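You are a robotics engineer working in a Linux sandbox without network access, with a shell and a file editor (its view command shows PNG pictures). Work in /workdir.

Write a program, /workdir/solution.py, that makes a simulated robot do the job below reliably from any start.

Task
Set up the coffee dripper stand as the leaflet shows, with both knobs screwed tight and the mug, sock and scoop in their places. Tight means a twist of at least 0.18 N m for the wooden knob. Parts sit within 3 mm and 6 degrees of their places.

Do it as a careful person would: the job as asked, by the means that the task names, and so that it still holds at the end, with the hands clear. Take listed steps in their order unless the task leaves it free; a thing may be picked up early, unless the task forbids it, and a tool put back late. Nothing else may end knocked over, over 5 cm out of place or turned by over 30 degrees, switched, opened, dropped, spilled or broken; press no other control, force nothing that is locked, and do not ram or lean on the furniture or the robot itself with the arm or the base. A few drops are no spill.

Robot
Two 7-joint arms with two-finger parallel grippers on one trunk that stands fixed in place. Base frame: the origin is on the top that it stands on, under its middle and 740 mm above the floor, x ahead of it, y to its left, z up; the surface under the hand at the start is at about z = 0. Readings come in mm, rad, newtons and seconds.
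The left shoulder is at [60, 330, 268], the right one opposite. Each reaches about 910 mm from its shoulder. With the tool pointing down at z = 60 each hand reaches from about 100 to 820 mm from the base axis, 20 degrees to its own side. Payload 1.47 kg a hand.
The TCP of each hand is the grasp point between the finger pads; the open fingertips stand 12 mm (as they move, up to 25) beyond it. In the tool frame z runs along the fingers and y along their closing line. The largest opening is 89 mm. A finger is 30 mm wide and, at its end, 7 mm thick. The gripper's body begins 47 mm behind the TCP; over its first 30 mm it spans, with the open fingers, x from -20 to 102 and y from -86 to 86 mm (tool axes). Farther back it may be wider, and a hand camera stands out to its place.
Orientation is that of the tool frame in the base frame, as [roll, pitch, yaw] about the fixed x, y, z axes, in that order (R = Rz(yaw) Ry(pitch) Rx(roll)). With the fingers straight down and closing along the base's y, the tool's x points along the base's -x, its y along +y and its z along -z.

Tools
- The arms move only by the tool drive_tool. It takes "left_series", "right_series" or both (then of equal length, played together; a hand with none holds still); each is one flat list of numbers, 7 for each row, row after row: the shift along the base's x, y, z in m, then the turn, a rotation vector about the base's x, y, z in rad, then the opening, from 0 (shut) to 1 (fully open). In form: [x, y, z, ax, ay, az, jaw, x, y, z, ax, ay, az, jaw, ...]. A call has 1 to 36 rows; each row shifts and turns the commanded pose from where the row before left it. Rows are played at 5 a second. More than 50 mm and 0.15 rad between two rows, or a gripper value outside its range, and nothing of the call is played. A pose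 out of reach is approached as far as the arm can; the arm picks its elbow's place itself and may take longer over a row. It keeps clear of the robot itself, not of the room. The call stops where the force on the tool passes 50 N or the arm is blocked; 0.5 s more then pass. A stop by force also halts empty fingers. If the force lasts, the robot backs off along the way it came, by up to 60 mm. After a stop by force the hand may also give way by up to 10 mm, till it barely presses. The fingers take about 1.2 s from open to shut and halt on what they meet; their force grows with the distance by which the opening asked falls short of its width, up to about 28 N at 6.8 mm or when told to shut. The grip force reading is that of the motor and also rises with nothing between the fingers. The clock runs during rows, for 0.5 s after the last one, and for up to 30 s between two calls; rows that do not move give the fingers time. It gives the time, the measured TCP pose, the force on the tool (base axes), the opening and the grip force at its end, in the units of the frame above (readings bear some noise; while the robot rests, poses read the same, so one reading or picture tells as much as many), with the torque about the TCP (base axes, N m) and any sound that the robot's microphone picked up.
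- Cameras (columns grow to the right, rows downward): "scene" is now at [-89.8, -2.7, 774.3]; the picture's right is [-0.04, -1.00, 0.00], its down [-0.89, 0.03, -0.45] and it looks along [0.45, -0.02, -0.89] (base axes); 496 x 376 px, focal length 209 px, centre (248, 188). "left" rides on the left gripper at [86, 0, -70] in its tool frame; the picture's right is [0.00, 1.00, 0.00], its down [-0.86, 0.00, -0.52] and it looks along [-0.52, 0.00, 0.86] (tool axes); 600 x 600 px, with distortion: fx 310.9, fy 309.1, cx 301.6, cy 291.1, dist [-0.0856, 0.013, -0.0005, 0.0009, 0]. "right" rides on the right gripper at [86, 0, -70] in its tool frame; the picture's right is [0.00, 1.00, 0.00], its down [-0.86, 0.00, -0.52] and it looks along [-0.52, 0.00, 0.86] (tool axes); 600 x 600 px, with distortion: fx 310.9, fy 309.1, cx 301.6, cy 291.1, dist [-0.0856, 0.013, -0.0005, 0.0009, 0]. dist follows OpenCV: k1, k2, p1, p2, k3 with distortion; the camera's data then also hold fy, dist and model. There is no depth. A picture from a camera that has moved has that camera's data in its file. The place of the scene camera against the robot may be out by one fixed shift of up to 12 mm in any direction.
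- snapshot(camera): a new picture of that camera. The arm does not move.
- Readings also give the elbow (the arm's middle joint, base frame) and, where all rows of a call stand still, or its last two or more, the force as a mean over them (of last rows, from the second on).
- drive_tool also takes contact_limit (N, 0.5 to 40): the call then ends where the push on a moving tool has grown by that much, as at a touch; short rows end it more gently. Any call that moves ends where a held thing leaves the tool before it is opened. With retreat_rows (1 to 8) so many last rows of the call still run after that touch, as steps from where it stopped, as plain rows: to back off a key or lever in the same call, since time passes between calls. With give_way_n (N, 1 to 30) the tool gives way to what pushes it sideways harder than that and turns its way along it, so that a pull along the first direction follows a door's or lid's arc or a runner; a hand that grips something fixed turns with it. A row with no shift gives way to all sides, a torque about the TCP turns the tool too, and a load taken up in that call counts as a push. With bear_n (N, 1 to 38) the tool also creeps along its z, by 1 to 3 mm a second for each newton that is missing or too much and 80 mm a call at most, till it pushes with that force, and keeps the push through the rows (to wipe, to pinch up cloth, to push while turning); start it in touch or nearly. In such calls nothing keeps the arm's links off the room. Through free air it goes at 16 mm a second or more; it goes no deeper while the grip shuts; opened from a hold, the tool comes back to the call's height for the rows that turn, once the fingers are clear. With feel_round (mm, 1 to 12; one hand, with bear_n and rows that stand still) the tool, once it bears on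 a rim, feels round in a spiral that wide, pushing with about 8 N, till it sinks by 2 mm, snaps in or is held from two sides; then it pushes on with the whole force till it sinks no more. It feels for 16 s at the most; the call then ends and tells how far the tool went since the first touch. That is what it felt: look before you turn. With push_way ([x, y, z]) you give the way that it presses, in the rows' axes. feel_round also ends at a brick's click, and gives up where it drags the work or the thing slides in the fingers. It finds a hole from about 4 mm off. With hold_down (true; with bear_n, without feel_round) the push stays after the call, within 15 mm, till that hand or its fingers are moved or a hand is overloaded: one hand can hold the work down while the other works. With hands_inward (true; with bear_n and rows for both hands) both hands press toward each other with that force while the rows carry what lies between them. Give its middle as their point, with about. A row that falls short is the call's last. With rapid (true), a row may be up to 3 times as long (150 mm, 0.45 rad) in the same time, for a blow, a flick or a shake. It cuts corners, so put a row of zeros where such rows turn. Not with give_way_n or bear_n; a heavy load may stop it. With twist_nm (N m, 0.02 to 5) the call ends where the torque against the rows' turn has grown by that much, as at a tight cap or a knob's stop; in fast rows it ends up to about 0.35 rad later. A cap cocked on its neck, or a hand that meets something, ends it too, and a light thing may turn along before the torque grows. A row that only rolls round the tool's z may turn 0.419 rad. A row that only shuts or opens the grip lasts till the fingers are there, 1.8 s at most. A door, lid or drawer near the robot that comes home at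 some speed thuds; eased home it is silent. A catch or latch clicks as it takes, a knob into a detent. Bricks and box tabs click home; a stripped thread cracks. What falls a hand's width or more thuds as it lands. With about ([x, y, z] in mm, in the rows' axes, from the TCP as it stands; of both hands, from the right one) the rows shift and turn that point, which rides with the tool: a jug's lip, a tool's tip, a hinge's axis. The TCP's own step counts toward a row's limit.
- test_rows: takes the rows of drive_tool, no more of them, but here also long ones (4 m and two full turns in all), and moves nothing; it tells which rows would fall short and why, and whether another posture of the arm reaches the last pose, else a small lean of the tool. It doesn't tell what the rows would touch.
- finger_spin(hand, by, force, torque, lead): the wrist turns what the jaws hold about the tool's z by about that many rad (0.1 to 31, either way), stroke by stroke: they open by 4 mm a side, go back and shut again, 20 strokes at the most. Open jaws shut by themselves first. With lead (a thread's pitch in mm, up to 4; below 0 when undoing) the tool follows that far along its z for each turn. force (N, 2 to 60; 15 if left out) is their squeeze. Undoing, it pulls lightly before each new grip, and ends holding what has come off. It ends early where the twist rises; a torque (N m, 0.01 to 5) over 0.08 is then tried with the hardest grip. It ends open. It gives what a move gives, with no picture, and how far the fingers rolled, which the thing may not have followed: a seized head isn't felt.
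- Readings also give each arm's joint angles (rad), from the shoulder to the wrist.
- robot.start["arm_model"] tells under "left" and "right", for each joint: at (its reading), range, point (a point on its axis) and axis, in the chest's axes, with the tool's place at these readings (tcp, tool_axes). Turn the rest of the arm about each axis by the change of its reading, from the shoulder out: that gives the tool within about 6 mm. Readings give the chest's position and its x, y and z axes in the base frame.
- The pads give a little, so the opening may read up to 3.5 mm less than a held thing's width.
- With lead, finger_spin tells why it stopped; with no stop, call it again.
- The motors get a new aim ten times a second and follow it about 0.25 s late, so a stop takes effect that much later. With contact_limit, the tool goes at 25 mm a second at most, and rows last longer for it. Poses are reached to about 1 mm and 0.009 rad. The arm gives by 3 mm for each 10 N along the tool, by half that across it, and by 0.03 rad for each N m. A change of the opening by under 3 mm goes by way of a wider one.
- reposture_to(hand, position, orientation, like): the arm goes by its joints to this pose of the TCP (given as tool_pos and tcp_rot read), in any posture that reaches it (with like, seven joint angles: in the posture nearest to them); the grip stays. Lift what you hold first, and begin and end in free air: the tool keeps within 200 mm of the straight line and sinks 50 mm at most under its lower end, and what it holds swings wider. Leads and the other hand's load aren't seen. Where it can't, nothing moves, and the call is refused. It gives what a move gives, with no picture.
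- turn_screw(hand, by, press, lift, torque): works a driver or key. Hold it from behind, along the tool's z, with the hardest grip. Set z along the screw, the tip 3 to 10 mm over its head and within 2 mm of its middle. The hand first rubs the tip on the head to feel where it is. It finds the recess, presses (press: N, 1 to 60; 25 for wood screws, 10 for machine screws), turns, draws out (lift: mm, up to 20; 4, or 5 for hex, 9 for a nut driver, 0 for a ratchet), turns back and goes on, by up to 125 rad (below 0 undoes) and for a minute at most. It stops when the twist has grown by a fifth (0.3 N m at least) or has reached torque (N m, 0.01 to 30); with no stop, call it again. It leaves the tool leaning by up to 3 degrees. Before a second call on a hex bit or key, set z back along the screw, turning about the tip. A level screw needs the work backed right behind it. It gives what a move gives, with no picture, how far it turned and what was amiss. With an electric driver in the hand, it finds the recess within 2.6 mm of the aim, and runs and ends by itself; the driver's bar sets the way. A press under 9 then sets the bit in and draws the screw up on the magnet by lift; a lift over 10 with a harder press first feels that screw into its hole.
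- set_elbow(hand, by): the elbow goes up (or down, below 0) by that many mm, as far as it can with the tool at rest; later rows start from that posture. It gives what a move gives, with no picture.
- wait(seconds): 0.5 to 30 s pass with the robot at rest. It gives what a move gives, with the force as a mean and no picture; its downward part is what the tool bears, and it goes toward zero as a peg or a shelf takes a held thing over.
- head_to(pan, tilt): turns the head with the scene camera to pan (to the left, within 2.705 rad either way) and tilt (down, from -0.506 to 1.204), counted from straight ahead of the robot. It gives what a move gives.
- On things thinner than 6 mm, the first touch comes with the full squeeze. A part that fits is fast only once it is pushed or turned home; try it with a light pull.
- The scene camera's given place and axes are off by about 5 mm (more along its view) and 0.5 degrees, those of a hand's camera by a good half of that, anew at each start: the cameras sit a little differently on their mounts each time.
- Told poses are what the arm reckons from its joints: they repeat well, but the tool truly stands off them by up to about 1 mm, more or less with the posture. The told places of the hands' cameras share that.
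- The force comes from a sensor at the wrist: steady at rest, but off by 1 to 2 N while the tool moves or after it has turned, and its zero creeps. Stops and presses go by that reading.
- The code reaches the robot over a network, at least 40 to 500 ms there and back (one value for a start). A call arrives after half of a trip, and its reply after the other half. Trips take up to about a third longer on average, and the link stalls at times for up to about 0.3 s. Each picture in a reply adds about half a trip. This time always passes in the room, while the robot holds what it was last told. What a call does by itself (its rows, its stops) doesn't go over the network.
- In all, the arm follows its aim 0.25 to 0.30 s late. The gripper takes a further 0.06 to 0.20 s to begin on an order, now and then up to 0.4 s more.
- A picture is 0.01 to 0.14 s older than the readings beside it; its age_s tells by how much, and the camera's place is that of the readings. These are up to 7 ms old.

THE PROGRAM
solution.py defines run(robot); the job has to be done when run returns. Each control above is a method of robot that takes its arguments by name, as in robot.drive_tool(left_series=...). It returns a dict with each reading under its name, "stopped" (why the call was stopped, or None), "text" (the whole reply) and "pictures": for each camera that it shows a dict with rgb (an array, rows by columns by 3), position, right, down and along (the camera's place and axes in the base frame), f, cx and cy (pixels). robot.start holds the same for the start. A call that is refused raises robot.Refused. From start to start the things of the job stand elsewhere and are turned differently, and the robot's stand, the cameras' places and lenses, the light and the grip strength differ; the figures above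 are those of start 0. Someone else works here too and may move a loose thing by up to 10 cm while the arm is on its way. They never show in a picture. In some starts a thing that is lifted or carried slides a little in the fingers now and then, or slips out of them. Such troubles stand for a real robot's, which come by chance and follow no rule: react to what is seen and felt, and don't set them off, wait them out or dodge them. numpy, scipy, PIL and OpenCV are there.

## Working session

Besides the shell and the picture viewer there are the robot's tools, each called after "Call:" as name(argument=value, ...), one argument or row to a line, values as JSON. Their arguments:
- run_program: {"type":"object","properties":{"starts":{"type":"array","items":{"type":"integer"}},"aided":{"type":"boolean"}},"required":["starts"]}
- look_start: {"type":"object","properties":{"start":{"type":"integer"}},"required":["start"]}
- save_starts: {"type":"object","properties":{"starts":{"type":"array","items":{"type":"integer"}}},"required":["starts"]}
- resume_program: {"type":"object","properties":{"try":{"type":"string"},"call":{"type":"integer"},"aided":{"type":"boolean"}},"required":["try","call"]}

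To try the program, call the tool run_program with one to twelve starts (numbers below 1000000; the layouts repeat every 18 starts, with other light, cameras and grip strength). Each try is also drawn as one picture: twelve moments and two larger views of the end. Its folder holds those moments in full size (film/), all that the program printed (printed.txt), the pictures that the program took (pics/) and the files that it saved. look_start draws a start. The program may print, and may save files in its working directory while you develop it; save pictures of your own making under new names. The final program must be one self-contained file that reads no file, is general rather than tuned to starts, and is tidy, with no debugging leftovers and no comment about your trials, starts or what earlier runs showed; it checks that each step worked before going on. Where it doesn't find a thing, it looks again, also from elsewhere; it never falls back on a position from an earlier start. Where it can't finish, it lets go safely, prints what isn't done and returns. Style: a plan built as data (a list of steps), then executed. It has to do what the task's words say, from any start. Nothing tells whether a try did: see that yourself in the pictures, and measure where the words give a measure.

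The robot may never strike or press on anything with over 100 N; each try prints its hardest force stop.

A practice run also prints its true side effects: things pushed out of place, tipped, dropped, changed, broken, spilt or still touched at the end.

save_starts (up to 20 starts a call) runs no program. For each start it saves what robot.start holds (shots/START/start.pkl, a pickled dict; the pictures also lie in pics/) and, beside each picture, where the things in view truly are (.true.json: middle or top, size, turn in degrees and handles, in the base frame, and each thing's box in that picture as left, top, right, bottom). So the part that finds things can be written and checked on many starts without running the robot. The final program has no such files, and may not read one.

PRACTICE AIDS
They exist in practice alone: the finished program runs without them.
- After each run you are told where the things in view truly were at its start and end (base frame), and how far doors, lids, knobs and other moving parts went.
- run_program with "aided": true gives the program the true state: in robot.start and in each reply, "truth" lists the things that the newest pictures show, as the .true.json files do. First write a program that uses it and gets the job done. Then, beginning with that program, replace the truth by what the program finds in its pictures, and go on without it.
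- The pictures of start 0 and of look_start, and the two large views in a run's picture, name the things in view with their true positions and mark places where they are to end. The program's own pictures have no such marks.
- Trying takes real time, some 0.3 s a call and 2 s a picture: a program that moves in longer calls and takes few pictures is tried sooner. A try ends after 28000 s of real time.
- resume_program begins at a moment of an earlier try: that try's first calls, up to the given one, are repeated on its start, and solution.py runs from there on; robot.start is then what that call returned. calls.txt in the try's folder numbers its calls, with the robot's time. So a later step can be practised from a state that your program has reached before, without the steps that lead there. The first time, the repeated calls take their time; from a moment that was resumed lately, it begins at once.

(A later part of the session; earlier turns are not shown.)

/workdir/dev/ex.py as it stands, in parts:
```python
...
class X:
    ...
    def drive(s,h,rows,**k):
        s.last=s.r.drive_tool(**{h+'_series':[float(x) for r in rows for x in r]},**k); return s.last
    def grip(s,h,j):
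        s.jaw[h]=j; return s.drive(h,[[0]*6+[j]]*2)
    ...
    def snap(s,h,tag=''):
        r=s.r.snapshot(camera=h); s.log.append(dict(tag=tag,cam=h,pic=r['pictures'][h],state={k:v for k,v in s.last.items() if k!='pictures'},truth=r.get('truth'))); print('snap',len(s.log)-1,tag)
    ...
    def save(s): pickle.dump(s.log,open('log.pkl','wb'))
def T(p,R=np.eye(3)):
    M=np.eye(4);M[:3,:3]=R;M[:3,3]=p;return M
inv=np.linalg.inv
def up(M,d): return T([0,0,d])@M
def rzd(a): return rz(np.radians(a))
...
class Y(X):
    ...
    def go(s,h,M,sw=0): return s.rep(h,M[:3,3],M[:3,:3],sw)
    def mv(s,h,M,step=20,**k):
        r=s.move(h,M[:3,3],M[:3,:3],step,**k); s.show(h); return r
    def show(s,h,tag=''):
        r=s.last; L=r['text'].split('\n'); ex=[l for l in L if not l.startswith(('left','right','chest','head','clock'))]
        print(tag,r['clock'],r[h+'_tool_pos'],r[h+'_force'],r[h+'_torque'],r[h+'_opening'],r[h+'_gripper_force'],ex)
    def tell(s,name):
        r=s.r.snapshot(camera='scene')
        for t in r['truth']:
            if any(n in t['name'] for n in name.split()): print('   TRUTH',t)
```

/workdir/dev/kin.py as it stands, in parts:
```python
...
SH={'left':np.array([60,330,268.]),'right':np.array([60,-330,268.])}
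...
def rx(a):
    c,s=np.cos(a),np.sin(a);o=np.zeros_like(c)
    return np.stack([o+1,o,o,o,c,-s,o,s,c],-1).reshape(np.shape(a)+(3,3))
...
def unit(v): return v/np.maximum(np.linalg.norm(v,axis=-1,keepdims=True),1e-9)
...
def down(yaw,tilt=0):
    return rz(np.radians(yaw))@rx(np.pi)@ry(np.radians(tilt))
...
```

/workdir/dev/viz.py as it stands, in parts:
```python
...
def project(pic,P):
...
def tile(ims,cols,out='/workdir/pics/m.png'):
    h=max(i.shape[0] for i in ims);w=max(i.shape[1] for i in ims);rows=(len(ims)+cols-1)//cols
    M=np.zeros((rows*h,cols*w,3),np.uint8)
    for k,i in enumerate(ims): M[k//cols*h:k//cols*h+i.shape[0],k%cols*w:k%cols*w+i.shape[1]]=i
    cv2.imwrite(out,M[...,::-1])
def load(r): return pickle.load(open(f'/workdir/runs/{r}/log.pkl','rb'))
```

```bash
cd /workdir; cat runs/007_start11/calls.txt | sed -n 10,16p; cat > solution.py <<'E'
import sys; sys.path.insert(0,'/workdir/dev')
from ex import *
def run(robot):
    a=Y(robot); z=np.array([0,0,1.])
    B=T([462,27,0],rzd(56)); h='right'
    for (c,yaw),sx,th,k in ((([336,-92,10],46),68,35,0),(([252,-141,10],45),-68,10,0)):
        P=T(c,rzd(yaw)@rx(-np.pi/2))@T([0,0,-111])
        t=np.radians(th); zt=1.5+25*np.cos(t)+16*np.sin(t)
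        Rg=down(yaw-90,th); pc=(P@[0,0,110,1])[:3]; Hg=T(pc-Rg[:,2]*(zt-10)/np.cos(t),Rg)
        if th==35: Hg=T(rzd(yaw)@[0,8,0])@Hg
        if th==10: Hg=Hg@T([0,0,0],rzd(180))
        a.go(h,up(Hg,250)); a.grip(h,.45); a.go(h,up(Hg,60)); a.mv(h,Hg); a.grip(h,0); a.show(h,'post'); G=inv(P)@a.P(h); a.snap(h,'post held'); a.mv(h,up(Hg,100)); a.snap(h,'lift'); a.go(h,up(Hg,280))
        best=None
        for k in range(4):
            Pt=B@T([sx,5,7],rzd(90*k)); Ht=Pt@G; sc=Ht[:2,2]@unit(Ht[:2,3]-SH[h][:2])
            if best is None or sc>best[0]: best=(sc,Ht,Pt)
        Ht=best[1]; print('target',best[2][:3,3])
        a.go(h,up(Ht,150)); a.go(h,up(Ht,40)); a.mv(h,up(Ht,20)); a.snap(h,'post over'); a.tell('post')
        for i in range(3):
            a.drive(h,[[0]*7]*3); E=a.P(h)@inv(up(Ht,20)); print('err',(a.P(h)-up(Ht,20))[:3,3],Rot.from_matrix(E[:3,:3]).as_rotvec(),(a.P(h)@inv(G))[:3,3])
        for i in range(2):
            a.mv(h,up(Ht,20)); a.drive(h,[[0]*7]*2); E=a.P(h)@inv(up(Ht,20)); print('err2',(a.P(h)-up(Ht,20))[:3,3],Rot.from_matrix(E[:3,:3]).as_rotvec(),(a.P(h)@inv(G))[:3,3])
        a.drive(h,[[0,0,-.001,0,0,0,0]]*30,contact_limit=6); a.show(h,'down')
        print('rest',a.P(h)[2,3]-Ht[2,3])
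        a.drive(h,[[0]*7]*10); a.show(h,'still')
        a.drive(h,[[0]*7]*10,bear_n=15,feel_round=4,push_way=[0,0,-1]); a.show(h,'feel'); print('rest',(a.P(h)-Ht)[:3,3])
        a.tell('post base')
        if (a.P(h)-Ht)[2,3]<5:
            a.drive(h,[[0,0,.001,0,0,0,0]]*8,contact_limit=20); a.show(h,'pull'); a.tell('post base')
            a.drive(h,[[0,0,-.001,0,0,0,0]]*20,contact_limit=10); a.show(h,'down')
        a.grip(h,.5); a.show(h); a.mv(h,a.P(h)@T([0,0,-60])); a.mv(h,up(a.P(h),100)); a.tell('post base')
    a.save()
E
```

```text
10 21.4 s snapshot
11 24.1 s drive_tool
12 25.8 s drive_tool
13 27.6 s drive_tool
14 28.0 s snapshot
15 29.8 s reposture_to
16 32.0 s drive_tool
```

Call:
resume_program(
  try="007_start11",
  call=15,
  aided=true,
)

```text
start 11: the program ran to its end; ended at 147 s after 61 calls; force stops 0; side effects: none; picture: runs/008_start11/film.png
truly, at the start (base frame, mm): dripper base middle [462.0, 27.0, 11.0], turned 56.0 degrees; dripper post middle [336.0, -92.0, 10.0], turned 46.0 degrees; dripper post middle [252.0, -141.0, 10.0], turned 45.0 degrees; dripper top middle [477.0, 299.0, 7.0], turned 37.0 degrees; enamel mug middle [208.0, -233.0, 33.0], turned 10.0 degrees; cotton coffee sock middle [266.0, 125.0, 15.0], turned -138.0 degrees; coffee scoop middle [568.0, 213.0, 9.0], turned 106.0 degrees; wooden knob middle [709.0, 144.0, 13.0], turned 50.0 degrees; wooden knob middle [634.0, 123.0, 13.0], turned -21.0 degrees; scoop block middle [679.0, 283.0, 13.0], turned 45.0 degrees; leaflet middle [366.0, 549.0, 133.0], turned 56.0 degrees; clay beaker middle [64.0, -106.0, 46.0], turned 45.0 degrees
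truly, at the end (base frame, mm): dripper base middle [462.0, 27.0, 11.0], turned 56.0 degrees; dripper post middle [478.0, 57.0, 123.0], turned -34.0 degrees; dripper post middle [420.0, -27.0, 118.0], turned -34.0 degrees; dripper top middle [477.0, 299.0, 7.0], turned 37.0 degrees; enamel mug middle [463.0, 18.0, 51.0], turned -63.0 degrees; cotton coffee sock middle [266.0, 125.0, 15.0], turned -138.0 degrees; coffee scoop middle [568.0, 213.0, 9.0], turned 106.0 degrees; wooden knob middle [709.0, 144.0, 13.0], turned 50.0 degrees; wooden knob middle [634.0, 123.0, 13.0], turned -21.0 degrees; leaflet middle [366.0, 549.0, 133.0], turned 56.0 degrees; clay beaker middle [64.0, -106.0, 46.0], turned 45.0 degrees; scoop block middle [679.0, 283.0, 13.0], turned 45.0 degrees
01, -0.02, 0.02] 20.0 28.4 ["stopped in row 9 (right hand): the force on the tool changed by as much as was asked; the commanded pose now lies on the row's line, as far along as the tool got"]
rest 15.020101012677685
still 127.6 [409.2, -42.1, 135.0] [0.2, 0.0, 0.3] [0.03, -0.02, 0.02] 20.0 27.9 []
feel 134.7 [409.3, -45.1, 118.7] [0.1, 0.0, 0.6] [0.03, -0.02, 0.04] 20.0 28.5 ['the right tool went since the first touch: [0.2, -2.8, -16.2]', 'stopped in row 10 (right hand): it sank and bears again, or is held from two sides; the commanded pose is now the measured one']
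rest [ 0.218 -3.094 -1.28 ]
   TRUTH {'name': 'dripper base', 'centre': [462.0, 27.0, 11.0], 'size': [190.0, 130.0, 22.0], 'yaw': 56.0, 'tilt': 0, 'foot_top_z': [0.0, 22.0]}
   TRUTH {'name': 'dripper post', 'centre': [478.0, 56.0, 123.0], 'size': [20.0, 20.0, 222.0], 'yaw': -34.0, 'tilt': 19, 'foot_top_z': [15.0, 231.0]}
   TRUTH {'name': 'dripper post', 'centre': [421.0, -28.0, 118.0], 'size': [20.0, 20.0, 222.0], 'yaw': -34.0, 'tilt': 0, 'foot_top_z': [7.0, 229.0]}
pull 137.5 [409.1, -45.0, 126.9] [0.1, 0.0, -0.5] [-0.02, 0.02, 0.01] 20.0 27.5 []
   TRUTH {'name': 'dripper base', 'centre': [462.0, 27.0, 11.0], 'size': [190.0, 130.0, 22.0], 'yaw': 56.0, 'tilt': 0, 'foot_top_z': [0.0, 22.0]}
   TRUTH {'name': 'dripper post', 'centre': [478.0, 56.0, 123.0], 'size': [20.0, 20.0, 222.0], 'yaw': -34.0, 'tilt': 19, 'foot_top_z': [15.0, 231.0]}
   TRUTH {'name': 'dripper post', 'centre': [421.0, -28.0, 126.0], 'size': [20.0, 20.0, 222.0], 'yaw': -34.0, 'tilt': 1, 'foot_top_z': [15.0, 237.0]}
down 141.5 [409.0, -45.1, 118.7] [0.0, 0.1, 1.4] [-0.05, 0.02, 0.0] 20.0 27.5 ["stopped in row 14 (right hand): the force on the tool changed by as much as was asked; the commanded pose now lies on the row's line, as far along as the tool got"]
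 143.1 [409.3, -45.2, 118.8] [0.0, -0.1, 0.1] [0.0, 0.01, 0.01] 44.0 0.1 []
 144.8 [376.0, -94.3, 125.8] [0.1, -0.1, 0.0] [0.0, -0.01, 0.03] 44.0 0.1 []
 146.8 [376.5, -94.7, 226.5] [-0.1, -0.1, 0.4] [-0.04, 0.02, -0.01] 44.0 0.1 []
   TRUTH {'name': 'dripper base', 'centre': [462.0, 27.0, 11.0], 'size': [190.0, 130.0, 22.0], 'yaw': 56.0, 'tilt': 0, 'foot_top_z': [0.0, 22.0]}
   TRUTH {'name': 'dripper post', 'centre': [478.0, 57.0, 123.0], 'size': [20.0, 20.0, 222.0], 'yaw': -34.0, 'tilt': 19, 'foot_top_z': [15.0, 232.0]}
   TRUTH {'name': 'dripper post', 'centre': [420.0, -27.0, 118.0], 'size': [20.0, 20.0, 222.0], 'yaw': -34.0, 'tilt': 0, 'foot_top_z': [7.0, 229.0]}
```

```bash
cd /workdir; ls runs; cut -c1-250 runs/008_start11/printed.txt | head -28
```

```text
002_start0
003_start0
004_start0
005_start18
006_start18
007_start11
008_start11
 36.4 [320.2, -76.7, 31.3] [-0.8, 0.4, 1.1] [0.01, -0.03, 0.02] 40.0 0.0 []
post 38.2 [320.2, -76.7, 31.4] [-0.5, 0.5, 0.9] [0.0, -0.02, 0.01] 20.0 27.9 []
snap 0 post held
 40.5 [319.3, -76.2, 131.8] [-0.6, 0.4, 0.5] [0.02, 0.01, 0.01] 20.0 27.9 []
snap 1 lift
target [495.88   86.171   7.   ]
 48.7 [483.9, 68.3, 160.6] [1.1, -2.3, -3.9] [0.53, -0.13, 0.29] 20.0 28.1 []
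snap 2 post over
   TRUTH {'name': 'dripper post', 'centre': [497.0, 88.0, 138.0], 'size': [20.0, 20.0, 222.0], 'yaw': -34.0, 'tilt': 1, 'foot_top_z': [27.0, 249.0]}
   TRUTH {'name': 'dripper post', 'centre': [252.0, -141.0, 10.0], 'size': [20.0, 20.0, 222.0], 'yaw': 45.0, 'tilt': 90, 'foot_top_z': [0.0, 20.0]}
err [-0.038 -0.212  0.806] [-0.001  0.     0.001] [495.818  85.848  27.789]
err [-0.038 -0.212  0.806] [-0.001  0.     0.001] [495.818  85.848  27.789]
err [-0.038 -0.212  0.806] [-0.001  0.     0.001] [495.818  85.848  27.789]
 54.7 [483.9, 68.6, 159.4] [1.3, -2.1, -3.8] [0.52, -0.1, 0.29] 20.0 27.5 []
err2 [-0.038  0.188 -0.394] [-0.001  0.     0.001] [495.818  86.248  26.589]
 56.9 [483.8, 68.4, 160.2] [1.3, -2.2, -4.0] [0.55, -0.11, 0.31] 20.0 27.8 []
err2 [-0.138 -0.112  0.206] [-0.001  0.     0.001] [495.718  85.948  27.189]
down 60.9 [483.8, 68.8, 155.8] [-0.2, -0.1, 0.4] [0.03, 0.0, -0.03] 20.0 27.9 ["stopped in row 9 (right hand): the force on the tool changed by as much as was asked; the commanded pose now lies on the row's line, as far along as the tool got"]
rest 15.806158086626624
still 63.7 [483.8, 68.8, 155.8] [-0.2, -0.1, 0.4] [0.02, 0.0, -0.03] 20.0 28.5 []
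feel 81.1 [483.8, 73.8, 154.6] [0.2, -3.2, 7.0] [-0.27, -0.11, -0.04] 20.0 28.4 ['the right tool went since the first touch: [-0.3, 4.9, -1.0]']
rest [-0.138  5.388 14.606]
   TRUTH {'name': 'dripper base', 'centre': [462.0, 27.0, 11.0], 'size': [190.0, 130.0, 22.0], 'yaw': 56.0, 'tilt': 0, 'foot_top_z': [0.0, 22.0]}
   TRUTH {'name': 'dripper post', 'centre': [496.0, 92.0, 133.0], 'size': [20.0, 20.0, 222.0], 'yaw': -34.0, 'tilt': 1, 'foot_top_z': [22.0, 244.0]}
   TRUTH {'name': 'dripper post', 'centre': [252.0, -141.0, 10.0], 'size': [20.0, 20.0, 222.0], 'yaw': 45.0, 'tilt': 90, 'foot_top_z': [0.0, 20.0]}
 83.5 [483.9, 73.8, 154.6] [0.0, 0.0, -0.2] [0.02, -0.03, -0.01] 44.0 0.0 []
 85.0 [453.5, 33.8, 183.2] [-0.1, -0.3, -0.2] [0.05, -0.02, 0.0] 44.0 0.1 []
 86.9 [453.5, 34.2, 283.1] [-0.3, 0.0, 0.0] [0.02, -0.02, -0.05] 44.0 0.0 []
```

```bash
mkdir -p /workdir/src; cd /workdir
cat > src/10_geometry.py <<'E'
"""Sets up the coffee dripper stand as its leaflet shows.

Lengths are in mm, angles in rad unless a name or a helper says degrees. A pose is a 4 x 4 matrix in the base frame.
"""
import itertools
from dataclasses import dataclass, field

import cv2
import numpy as np
from scipy import ndimage
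from scipy.spatial import ConvexHull
from scipy.spatial.transform import Rotation

X, Y, Z = np.eye(3)
inverse = np.linalg.inv
norm = np.linalg.norm


class Trouble(Exception):
    """An action did not work out; the step it belongs to may try again."""


# ------------------------------------------------------------------------------------------------------- geometry

def unit(v):
    return v / np.maximum(norm(v, axis=-1, keepdims=True), 1e-9)


def axis_rotation(axis, angle):
    """Rotation matrices about the coordinate axis 0, 1 or 2, for one angle or an array of them."""
    i, j = (axis + 1) % 3, (axis + 2) % 3
    out = np.zeros(np.shape(angle) + (3, 3))
    out[..., axis, axis] = 1
    out[..., i, i] = out[..., j, j] = np.cos(angle)
    out[..., j, i] = np.sin(angle)
    out[..., i, j] = -out[..., j, i]
    return out


def make_pose(position=(0, 0, 0), rotation=np.eye(3)):
    pose = np.eye(4)
    pose[:3, :3], pose[:3, 3] = rotation, position
    return pose


def shift(x=0.0, y=0.0, z=0.0):
    return make_pose((x, y, z))


def turn(axis, degrees):
    return make_pose(rotation=axis_rotation(axis, np.radians(degrees)))


def raised(pose, height):
    return shift(z=height) @ pose


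def apply(pose, points):
    return np.asarray(points, float) @ pose[:3, :3].T + pose[:3, 3]


def rotation_vector(rotation):
    return Rotation.from_matrix(rotation).as_rotvec()


def from_twist(twist):
    return make_pose(twist[:3], Rotation.from_rotvec(twist[3:]).as_matrix())


def to_twist(pose):
    return np.r_[pose[:3, 3], rotation_vector(pose[:3, :3])]


def difference(start, end):
    """Shift and rotation vector, in base axes, that lead from one pose to another."""
    return np.r_[end[:3, 3] - start[:3, 3], rotation_vector(end[:3, :3] @ start[:3, :3].T)]


def gap(a, b):
    """Distance in mm and angle in degrees between two poses."""
    d = difference(a, b)
    return norm(d[:3]), np.degrees(norm(d[3:]))


def between(start, end, fraction):
    d = difference(start, end) * fraction
    return make_pose(start[:3, 3] + d[:3], Rotation.from_rotvec(d[3:]).as_matrix() @ start[:3, :3])


def heading(vector):
    return np.degrees(np.arctan2(vector[1], vector[0]))


def direction(degrees, elevation=0.0):
    a, e = np.radians(degrees), np.radians(elevation)
    return np.array([np.cos(a) * np.cos(e), np.sin(a) * np.cos(e), np.sin(e)])


def wrap(degrees):
    return (degrees + 180) % 360 - 180


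def tilt_of(pose):
    return np.degrees(np.arccos(np.clip(pose[2, 2], -1, 1)))


def on_table(x, y, yaw=0.0):
    return shift(x, y) @ turn(2, yaw)


def pointing_down(yaw, lean=0.0):
    """Tool orientation with the camera on the side `yaw`; `lean` swings the fingers toward that side (degrees)."""
    return turn(2, yaw) @ turn(0, 180) @ turn(1, lean)


# --------------------------------------------------------------------------------------------------------- shapes

class Solid:
    """A convex piece. Cameras see the hull of its corners; clearance is measured to its box or cylinder."""

    def __init__(self, corners, frame=np.eye(4), round_=False):
        corners = np.asarray(corners, float)
        low, high = corners.min(0), corners.max(0)
        self.half, self.round = (high - low) / 2, round_
        self.frame = frame @ shift(*(low + high) / 2)
        self.corners = apply(frame, corners)
        planes = ConvexHull(self.corners).equations
        self.planes = planes[np.unique(planes.round(4), axis=0, return_index=True)[1]]
        self.radius = norm(self.corners - self.frame[:3, 3], axis=1).max()

    def distance(self, points):
        """Signed distance of points given in the frame of the thing that this piece belongs to."""
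        local = np.abs((points - self.frame[:3, 3]) @ self.frame[:3, :3])
        if self.round:
            excess = np.stack([np.hypot(local[..., 0], local[..., 1]) - self.half[0], local[..., 2] - self.half[2]], -1)
        else:
            excess = local - self.half
        return norm(np.maximum(excess, 0), axis=-1) + np.minimum(excess.max(-1), 0)

    def crossing(self, origin, rays):
        """Where each ray, origin + t * ray, enters and leaves the piece; it misses where entry > exit."""
        height = self.planes[:, :3] @ origin + self.planes[:, 3]
        slope = rays @ self.planes[:, :3].T
        t = -height / np.where(np.abs(slope) < 1e-9, 1e-9, slope)
        return np.where(slope <= -1e-9, t, -1e9).max(1), np.where(slope > -1e-9, t, 1e9).min(1)


def ring(radius, z, x=0.0, y=0.0, count=32):
    a = np.arange(count) * 2 * np.pi / count
    return np.c_[x + radius * np.cos(a), y + radius * np.sin(a), np.full(count, float(z))]


def square(half, z, x=0.0, y=0.0):
    return np.array([[x + half * i, y + half * j, z] for i, j in ((1, 1), (-1, 1), (-1, -1), (1, -1))], float)


def box(xs, ys, zs, frame=np.eye(4)):
    return Solid(list(itertools.product(xs, ys, zs)), frame)


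def prism(outline, zs):
    return Solid([(x, y, z) for x, y in outline for z in zs])


def lathe(profile, frame=np.eye(4), count=32):
    """A turned piece; the profile lists (radius, height)."""
    return Solid(np.concatenate([ring(r, z, count=count) for r, z in profile]), frame, round_=True)


def rod(start, end, radius, count=12):
    start, end = np.array(start, float), np.array(end, float)
    along = Rotation.align_vectors([unit(end - start)], [Z])[0].as_matrix()
    return lathe([(radius, 0), (radius, norm(end - start))], make_pose(start, along), count)


def quartered(points):
    """An outline given in its first quadrant, mirrored into all four."""
    return [(i * x, j * y) for x, y in points for i in (1, -1) for j in (1, -1)]


def ball_row(start, end, count, radius):
    return np.c_[np.linspace(start, end, count), np.full(count, float(radius))]
E
cat > src/20_arm.py <<'E'


# ---------------------------------------------------------------------------------------------------- the robot

HANDS = ("left", "right")
OTHER = {"left": "right", "right": "left"}
SIDE = {"left": -1.0, "right": 1.0}
SHOULDER = {"left": np.array([60, 330, 268.0]), "right": np.array([60, -330, 268.0])}
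UPPER_ARM, FOREARM, WRIST_TO_TCP = np.array([[52.5, 0, 293], [-77.5, 0, 342.5], [-76, 0, 246.8]])
TOOL_FLIP = np.diag([-1.0, -1.0, 1.0])
JOINT_LOW = np.array([-3.054, -2.024, -3.054, -0.052, -3.054, -1.658, -3.054])
JOINT_HIGH = np.array([3.054, 2.059, 3.054, 3.159, 3.054, 3.106, 3.054])
FULL_OPENING = 88.8
CAMERA_IN_TOOL = shift(86, 0, -70) @ turn(1, -31.2) @ turn(2, 90)

# Balls (x, y, z, radius) that cover the right arm, link by link: (joint that carries them, its origin, balls).
LINK_BALLS = (
    (1, "shoulder", [(0, 86, -25, 52), (0, 86, 35, 52), (0, 86, 100, 52), (0, 20, 118, 52), (0, 0, 180, 50),
                     (0, 0, 240, 50)]),
    (2, "shoulder", [(15, 15, 293, 56), (52, 35, 293, 50), (52, -40, 293, 50)]),
    (3, "elbow", [(-45, -40, 45, 45), (-77, 0, 75, 50), (-77, 0, 130, 50), (-77, 0, 185, 50)]),
    (4, "wrist", [(0, 25, -105, 48), (0, 50, -55, 40), (0, 55, 0, 42)]),
    (5, "wrist", [(0, 0, 0, 48), (-76, 0, -12, 48), (-76, 0, 38, 48)]),
)
LINK_COUNT = sum(len(balls) for _, _, balls in LINK_BALLS)
UPPER_COUNT, OUTER_START = 6, 13

TRUNK = [rod((0, 0, 80), (-175, 0, 850), 21), box((-132, 82), (-28, 28), (0, 100)),
         lathe([(54, 0), (54, 55)], shift(-12)), box((-190, -60), (-60, 60), (700, 850))]
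COLUMNS = [piece for hand in HANDS for piece in (lathe([(53, 0), (53, 322)], shift(*SHOULDER[hand][:2]), 16),
                                                 lathe([(65, 0), (65, 12)], shift(*SHOULDER[hand][:2]), 16),
                                                 box((-115, 0), (-30, 30), (0, 48), shift(*SHOULDER[hand][:2])))]


def joint_signs(hand):
    return np.where(np.arange(7) % 2, 1.0, SIDE[hand])


def arm_frames(hand, joints):
    """Link orientations and the shoulder, elbow, wrist and TCP points, for one posture or an array of them."""
    joints = np.asarray(joints) * joint_signs(hand)
    links = list(itertools.accumulate((axis_rotation(1 if j % 2 else 2, joints[..., j]) for j in range(7)), np.matmul))
    elbow = SHOULDER[hand] + links[2] @ UPPER_ARM
    wrist = elbow + links[3] @ FOREARM
    return links, {"shoulder": SHOULDER[hand], "elbow": elbow, "wrist": wrist, "tcp": wrist + links[5] @ WRIST_TO_TCP}


def tool_pose(hand, joints):
    links, points = arm_frames(hand, joints)
    return make_pose(points["tcp"], links[6] @ TOOL_FLIP)


def postures(hand, pose, samples=160):
    """Joint angles that reach a pose, sampled over the last joint."""
    last = np.linspace(JOINT_LOW[6], JOINT_HIGH[6], samples)
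    wrist_frame = pose[:3, :3] @ TOOL_FLIP @ axis_rotation(2, -last)
    reach = pose[:3, 3] - wrist_frame @ WRIST_TO_TCP - SHOULDER[hand]
    toward, bend_axis = unit(reach), wrist_frame[:, :, 1]
    a, b = norm(UPPER_ARM), norm(FOREARM)
    cos_elbow = ((reach ** 2).sum(1) - a * a - b * b) / (2 * a * b)
    elbow = np.arccos(np.clip(cos_elbow, -1, 1)) + np.arctan2(*UPPER_ARM[::2]) - np.arctan2(*FOREARM[::2])
    folded = UPPER_ARM + axis_rotation(1, elbow) @ FOREARM
    offset = np.arctan2(folded[:, 0], folded[:, 2])
    along = (toward * bend_axis).sum(1)
    across = bend_axis - along[:, None] * toward
    cosine = -along / np.tan(elbow - offset) / np.maximum(norm(across, axis=1), 1e-9)
    valid = (np.abs(cosine) < 1) & (np.abs(cos_elbow) < 0.995)
    across, sine = unit(across), np.sqrt(np.clip(1 - cosine ** 2, 0, 1))
    found = []
    for sign in (1, -1):
        t = cosine[:, None] * across + sign * sine[:, None] * np.cross(toward, across)
        upper = np.stack([t, np.cross(toward, t), toward], -1) @ axis_rotation(1, -offset)
        wrist = np.swapaxes(upper @ axis_rotation(1, elbow), 1, 2) @ wrist_frame
        for flip in (1, -1):
            joints = np.stack([np.arctan2(flip * upper[:, 1, 2], flip * upper[:, 0, 2]),
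                               flip * np.arccos(np.clip(upper[:, 2, 2], -1, 1)),
                               np.arctan2(flip * upper[:, 2, 1], -flip * upper[:, 2, 0]), elbow,
                               np.arctan2(-wrist[:, 0, 1], wrist[:, 1, 1]),
                               np.arctan2(-wrist[:, 2, 0], wrist[:, 2, 2]), last], 1) * joint_signs(hand)
            found.append(joints[valid & (limit_margin(joints) > 0.04)])
    return np.concatenate(found)


def limit_margin(joints):
    return np.minimum(joints - JOINT_LOW, JOINT_HIGH - joints).min(-1)


def swivel(hand, joints):
    """How far the elbow is turned away from its highest place."""
    points = arm_frames(hand, joints)[1]
    toward, elbow = unit(points["wrist"] - SHOULDER[hand]), points["elbow"] - SHOULDER[hand]
    side = unit(np.cross(Z, toward))
    return np.arctan2((elbow * side).sum(-1), (elbow * np.cross(toward, side)).sum(-1))


def follow(hand, joints, poses):
    """The postures that drive_tool passes on its way through the poses; None where the arm cannot follow."""
    passed, signs = [joints], joint_signs(hand)
    for goal in poses:
        start = tool_pose(hand, joints)
        distance, angle = gap(start, goal)
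        steps = int(max(distance / 15, angle / 5)) + 1
        for k in range(steps):
            links, points = arm_frames(hand, joints)
            axes = np.array([links[j][:, 1 if j % 2 else 2] * signs[j] for j in range(7)])
            origins = np.array([points[name] for name in ("shoulder",) * 3 + ("elbow", "wrist", "wrist", "tcp")])
            jacobian = np.c_[np.cross(axes, points["tcp"] - origins), axes].T
            error = difference(make_pose(points["tcp"], links[6] @ TOOL_FLIP), goal) / (steps - k)
            change = jacobian.T @ np.linalg.solve(jacobian @ jacobian.T + 1e-6 * np.eye(6), error)
            joints = joints + change
            if np.abs(change).max() > 0.25 or limit_margin(joints) < 0.04:
                return None
            passed.append(joints)
    return np.array(passed)


def tip_reach(opening):
    """How far the fingertips stand beyond the TCP; the fingers swing forward as they shut."""
    return 25.1 - 62 + np.sqrt(62 ** 2 - ((opening - 14) / 2) ** 2)


def link_outset(opening):
    """Place (y, z) of the outer corner of a finger's linkage."""
    return np.interp(opening, (0, 44, 89), (46, 62, 78)), np.interp(opening, (0, 44, 89), (-40, -50, -70))


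def finger_balls(opening):
    tip, half = tip_reach(opening), opening / 2
    balls = [ball_row((-12.5, side * (half + y), tip - z), (12.5, side * (half + y), tip - z), count, radius)
             for side in (1, -1) for y, z, radius, count in ((3.5, 3.5, 3.5, 4), (8, 15, 5, 3), (8, 28, 5, 3))]
    return np.concatenate(balls)


def palm_balls(opening):
    tip, half = tip_reach(opening), opening / 2
    y, z = link_outset(opening)
    balls = [(0, 0, -165, 46), (0, -42, -167, 14), (0, 42, -167, 14), (-45, 0, -92, 22), (-45, 0, -112, 22),
             (94, 0, -84, 23), (62, 0, -107, 12)]
    for side in (1, -1):
        balls += [(8, side * (half + 9), tip - 45, 12), (-8, side * (half + 9), tip - 45, 12), (0, side * y, z, 12),
                  (0, side * (y + half + 9) / 2, (z + tip - 45) / 2, 12), (0, side * 34, -68, 27),
                  (0, side * 24, -100, 34), (0, side * 14, -135, 40)]
    return np.array(balls + [(0, 0, -70, 26)], float)


def hand_solids(opening):
    """The gripper in its tool frame, drawn a little large: what it hides from a camera."""
    tip, half = tip_reach(opening), opening / 2
    y, z = link_outset(opening)
    solids = [Solid([(i * dx, j * dy, dz) for dx, dy, dz in ((22, 56, -47), (40, 50, -160), (40, 40, -200))
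                     for i in (1, -1) for j in (1, -1)]), box((-60, -30), (-19, 19), (-124, -80))]
    for side in (1, -1):
        solids += [box((-17.5, 17.5), (side * (half - 1), side * (half + 8.5)), (tip - 14, tip + 1.5)),
                   box((-17.5, 17.5), (side * (half - 1), side * (half + 15)), (tip - 48, tip - 9)),
                   Solid([(x, side * yy, zz) for x in (-17, 17) for yy, zz in (
                       (half + 3, tip - 38), (half + 21, tip - 40), (y + 9, z), (45, -98), (half / 2, -50))])]
    return solids


CAMERA_HOUSING = [box((72, 116), (-19, 19), (-105, -64)), rod((35, 0, -125), (85, 0, -92), 8, 6)]


def link_balls(hand, joints):
    """Centres (..., n, 3) and radii of the balls that cover an arm, with the tool's place and orientation."""
    links, points = arm_frames(hand, joints)
    centres, radii = [], []
    for joint, origin, balls in LINK_BALLS:
        balls = np.array(balls, float)
        local = balls[:, :3] * (1, SIDE[hand], 1)
        centres.append(local @ np.swapaxes(links[joint], -1, -2) + points[origin][..., None, :])
        radii.append(balls[:, 3])
    return np.concatenate(centres, -2), np.concatenate(radii), points["tcp"], links[6] @ TOOL_FLIP
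E
cat > build.py <<'E'
import glob,sys
s=''.join(open(f).read() for f in sorted(glob.glob('/workdir/src/*.py')))
open('/workdir/dev/lib.py','w').write(s)
if len(sys.argv)>1 and sys.argv[1]=='final': open('/workdir/solution.py','w').write(s)
elif len(sys.argv)>1 and sys.argv[1]!='lib': open('/workdir/solution.py','w').write(s+'\n\n'+''.join(open(f'/workdir/dev/{a}.py').read() for a in sys.argv[1:]))
E
python3 build.py; cd dev; python3 - <<'E'
from viz import *
from lib import *
print(CAMERA_IN_TOOL.round(3))
L=load('005_start18');L2=load('006_start18')
ims=[]
items=[(l['pic'],l['state']) for l in (L[0],L[2],L2[0],L2[1])]+[(d['pictures']['scene'],d) for d in (pickle.load(open(f'../shots/{s}/start.pkl','rb')) for s in (4,17))]
for pic,st in items:
    k=1.25 if pic['rgb'].shape[0]<500 else 1
    im=cv2.resize(pic['rgb'],None,fx=k,fy=k)
    for h in HANDS:
        c,r,p,R=link_balls(h,np.array(st[h+'_joint angles'])); pb=palm_balls(88); c=np.r_[c,pb[:,:3]@R.T+p]; r=np.r_[r,pb[:,3]]
        for i,(cc,rr) in enumerate(zip(c,r)):
            d=unit(cc-pic['position']); e1=unit(np.cross(d,Z)); e2=np.cross(d,e1); a=np.linspace(0,6.28,30)[:,None]
            uv=project(pic,cc+rr*(np.cos(a)*e1+np.sin(a)*e2))*k
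            if abs(uv).max()<2000 and norm(cc-pic['position'])>200: cv2.polylines(im,[uv.astype(np.int32)],True,(255,0,0) if 13<=i<16 or i==9 else (0,200,0),1)
    for s in TRUNK[:3]+COLUMNS:
        uv=project(pic,s.corners)*k
        if abs(uv).max()<2000: cv2.polylines(im,[cv2.convexHull(uv.astype(np.int32))],True,(0,0,255),1)
    ims.append(im[:480])
tile(ims,3)
E
```

```text
[[  0.     -0.855  -0.518  86.   ]
 [  1.      0.      0.      0.   ]
 [  0.     -0.518   0.855 -70.   ]
 [  0.      0.      0.      1.   ]]
```

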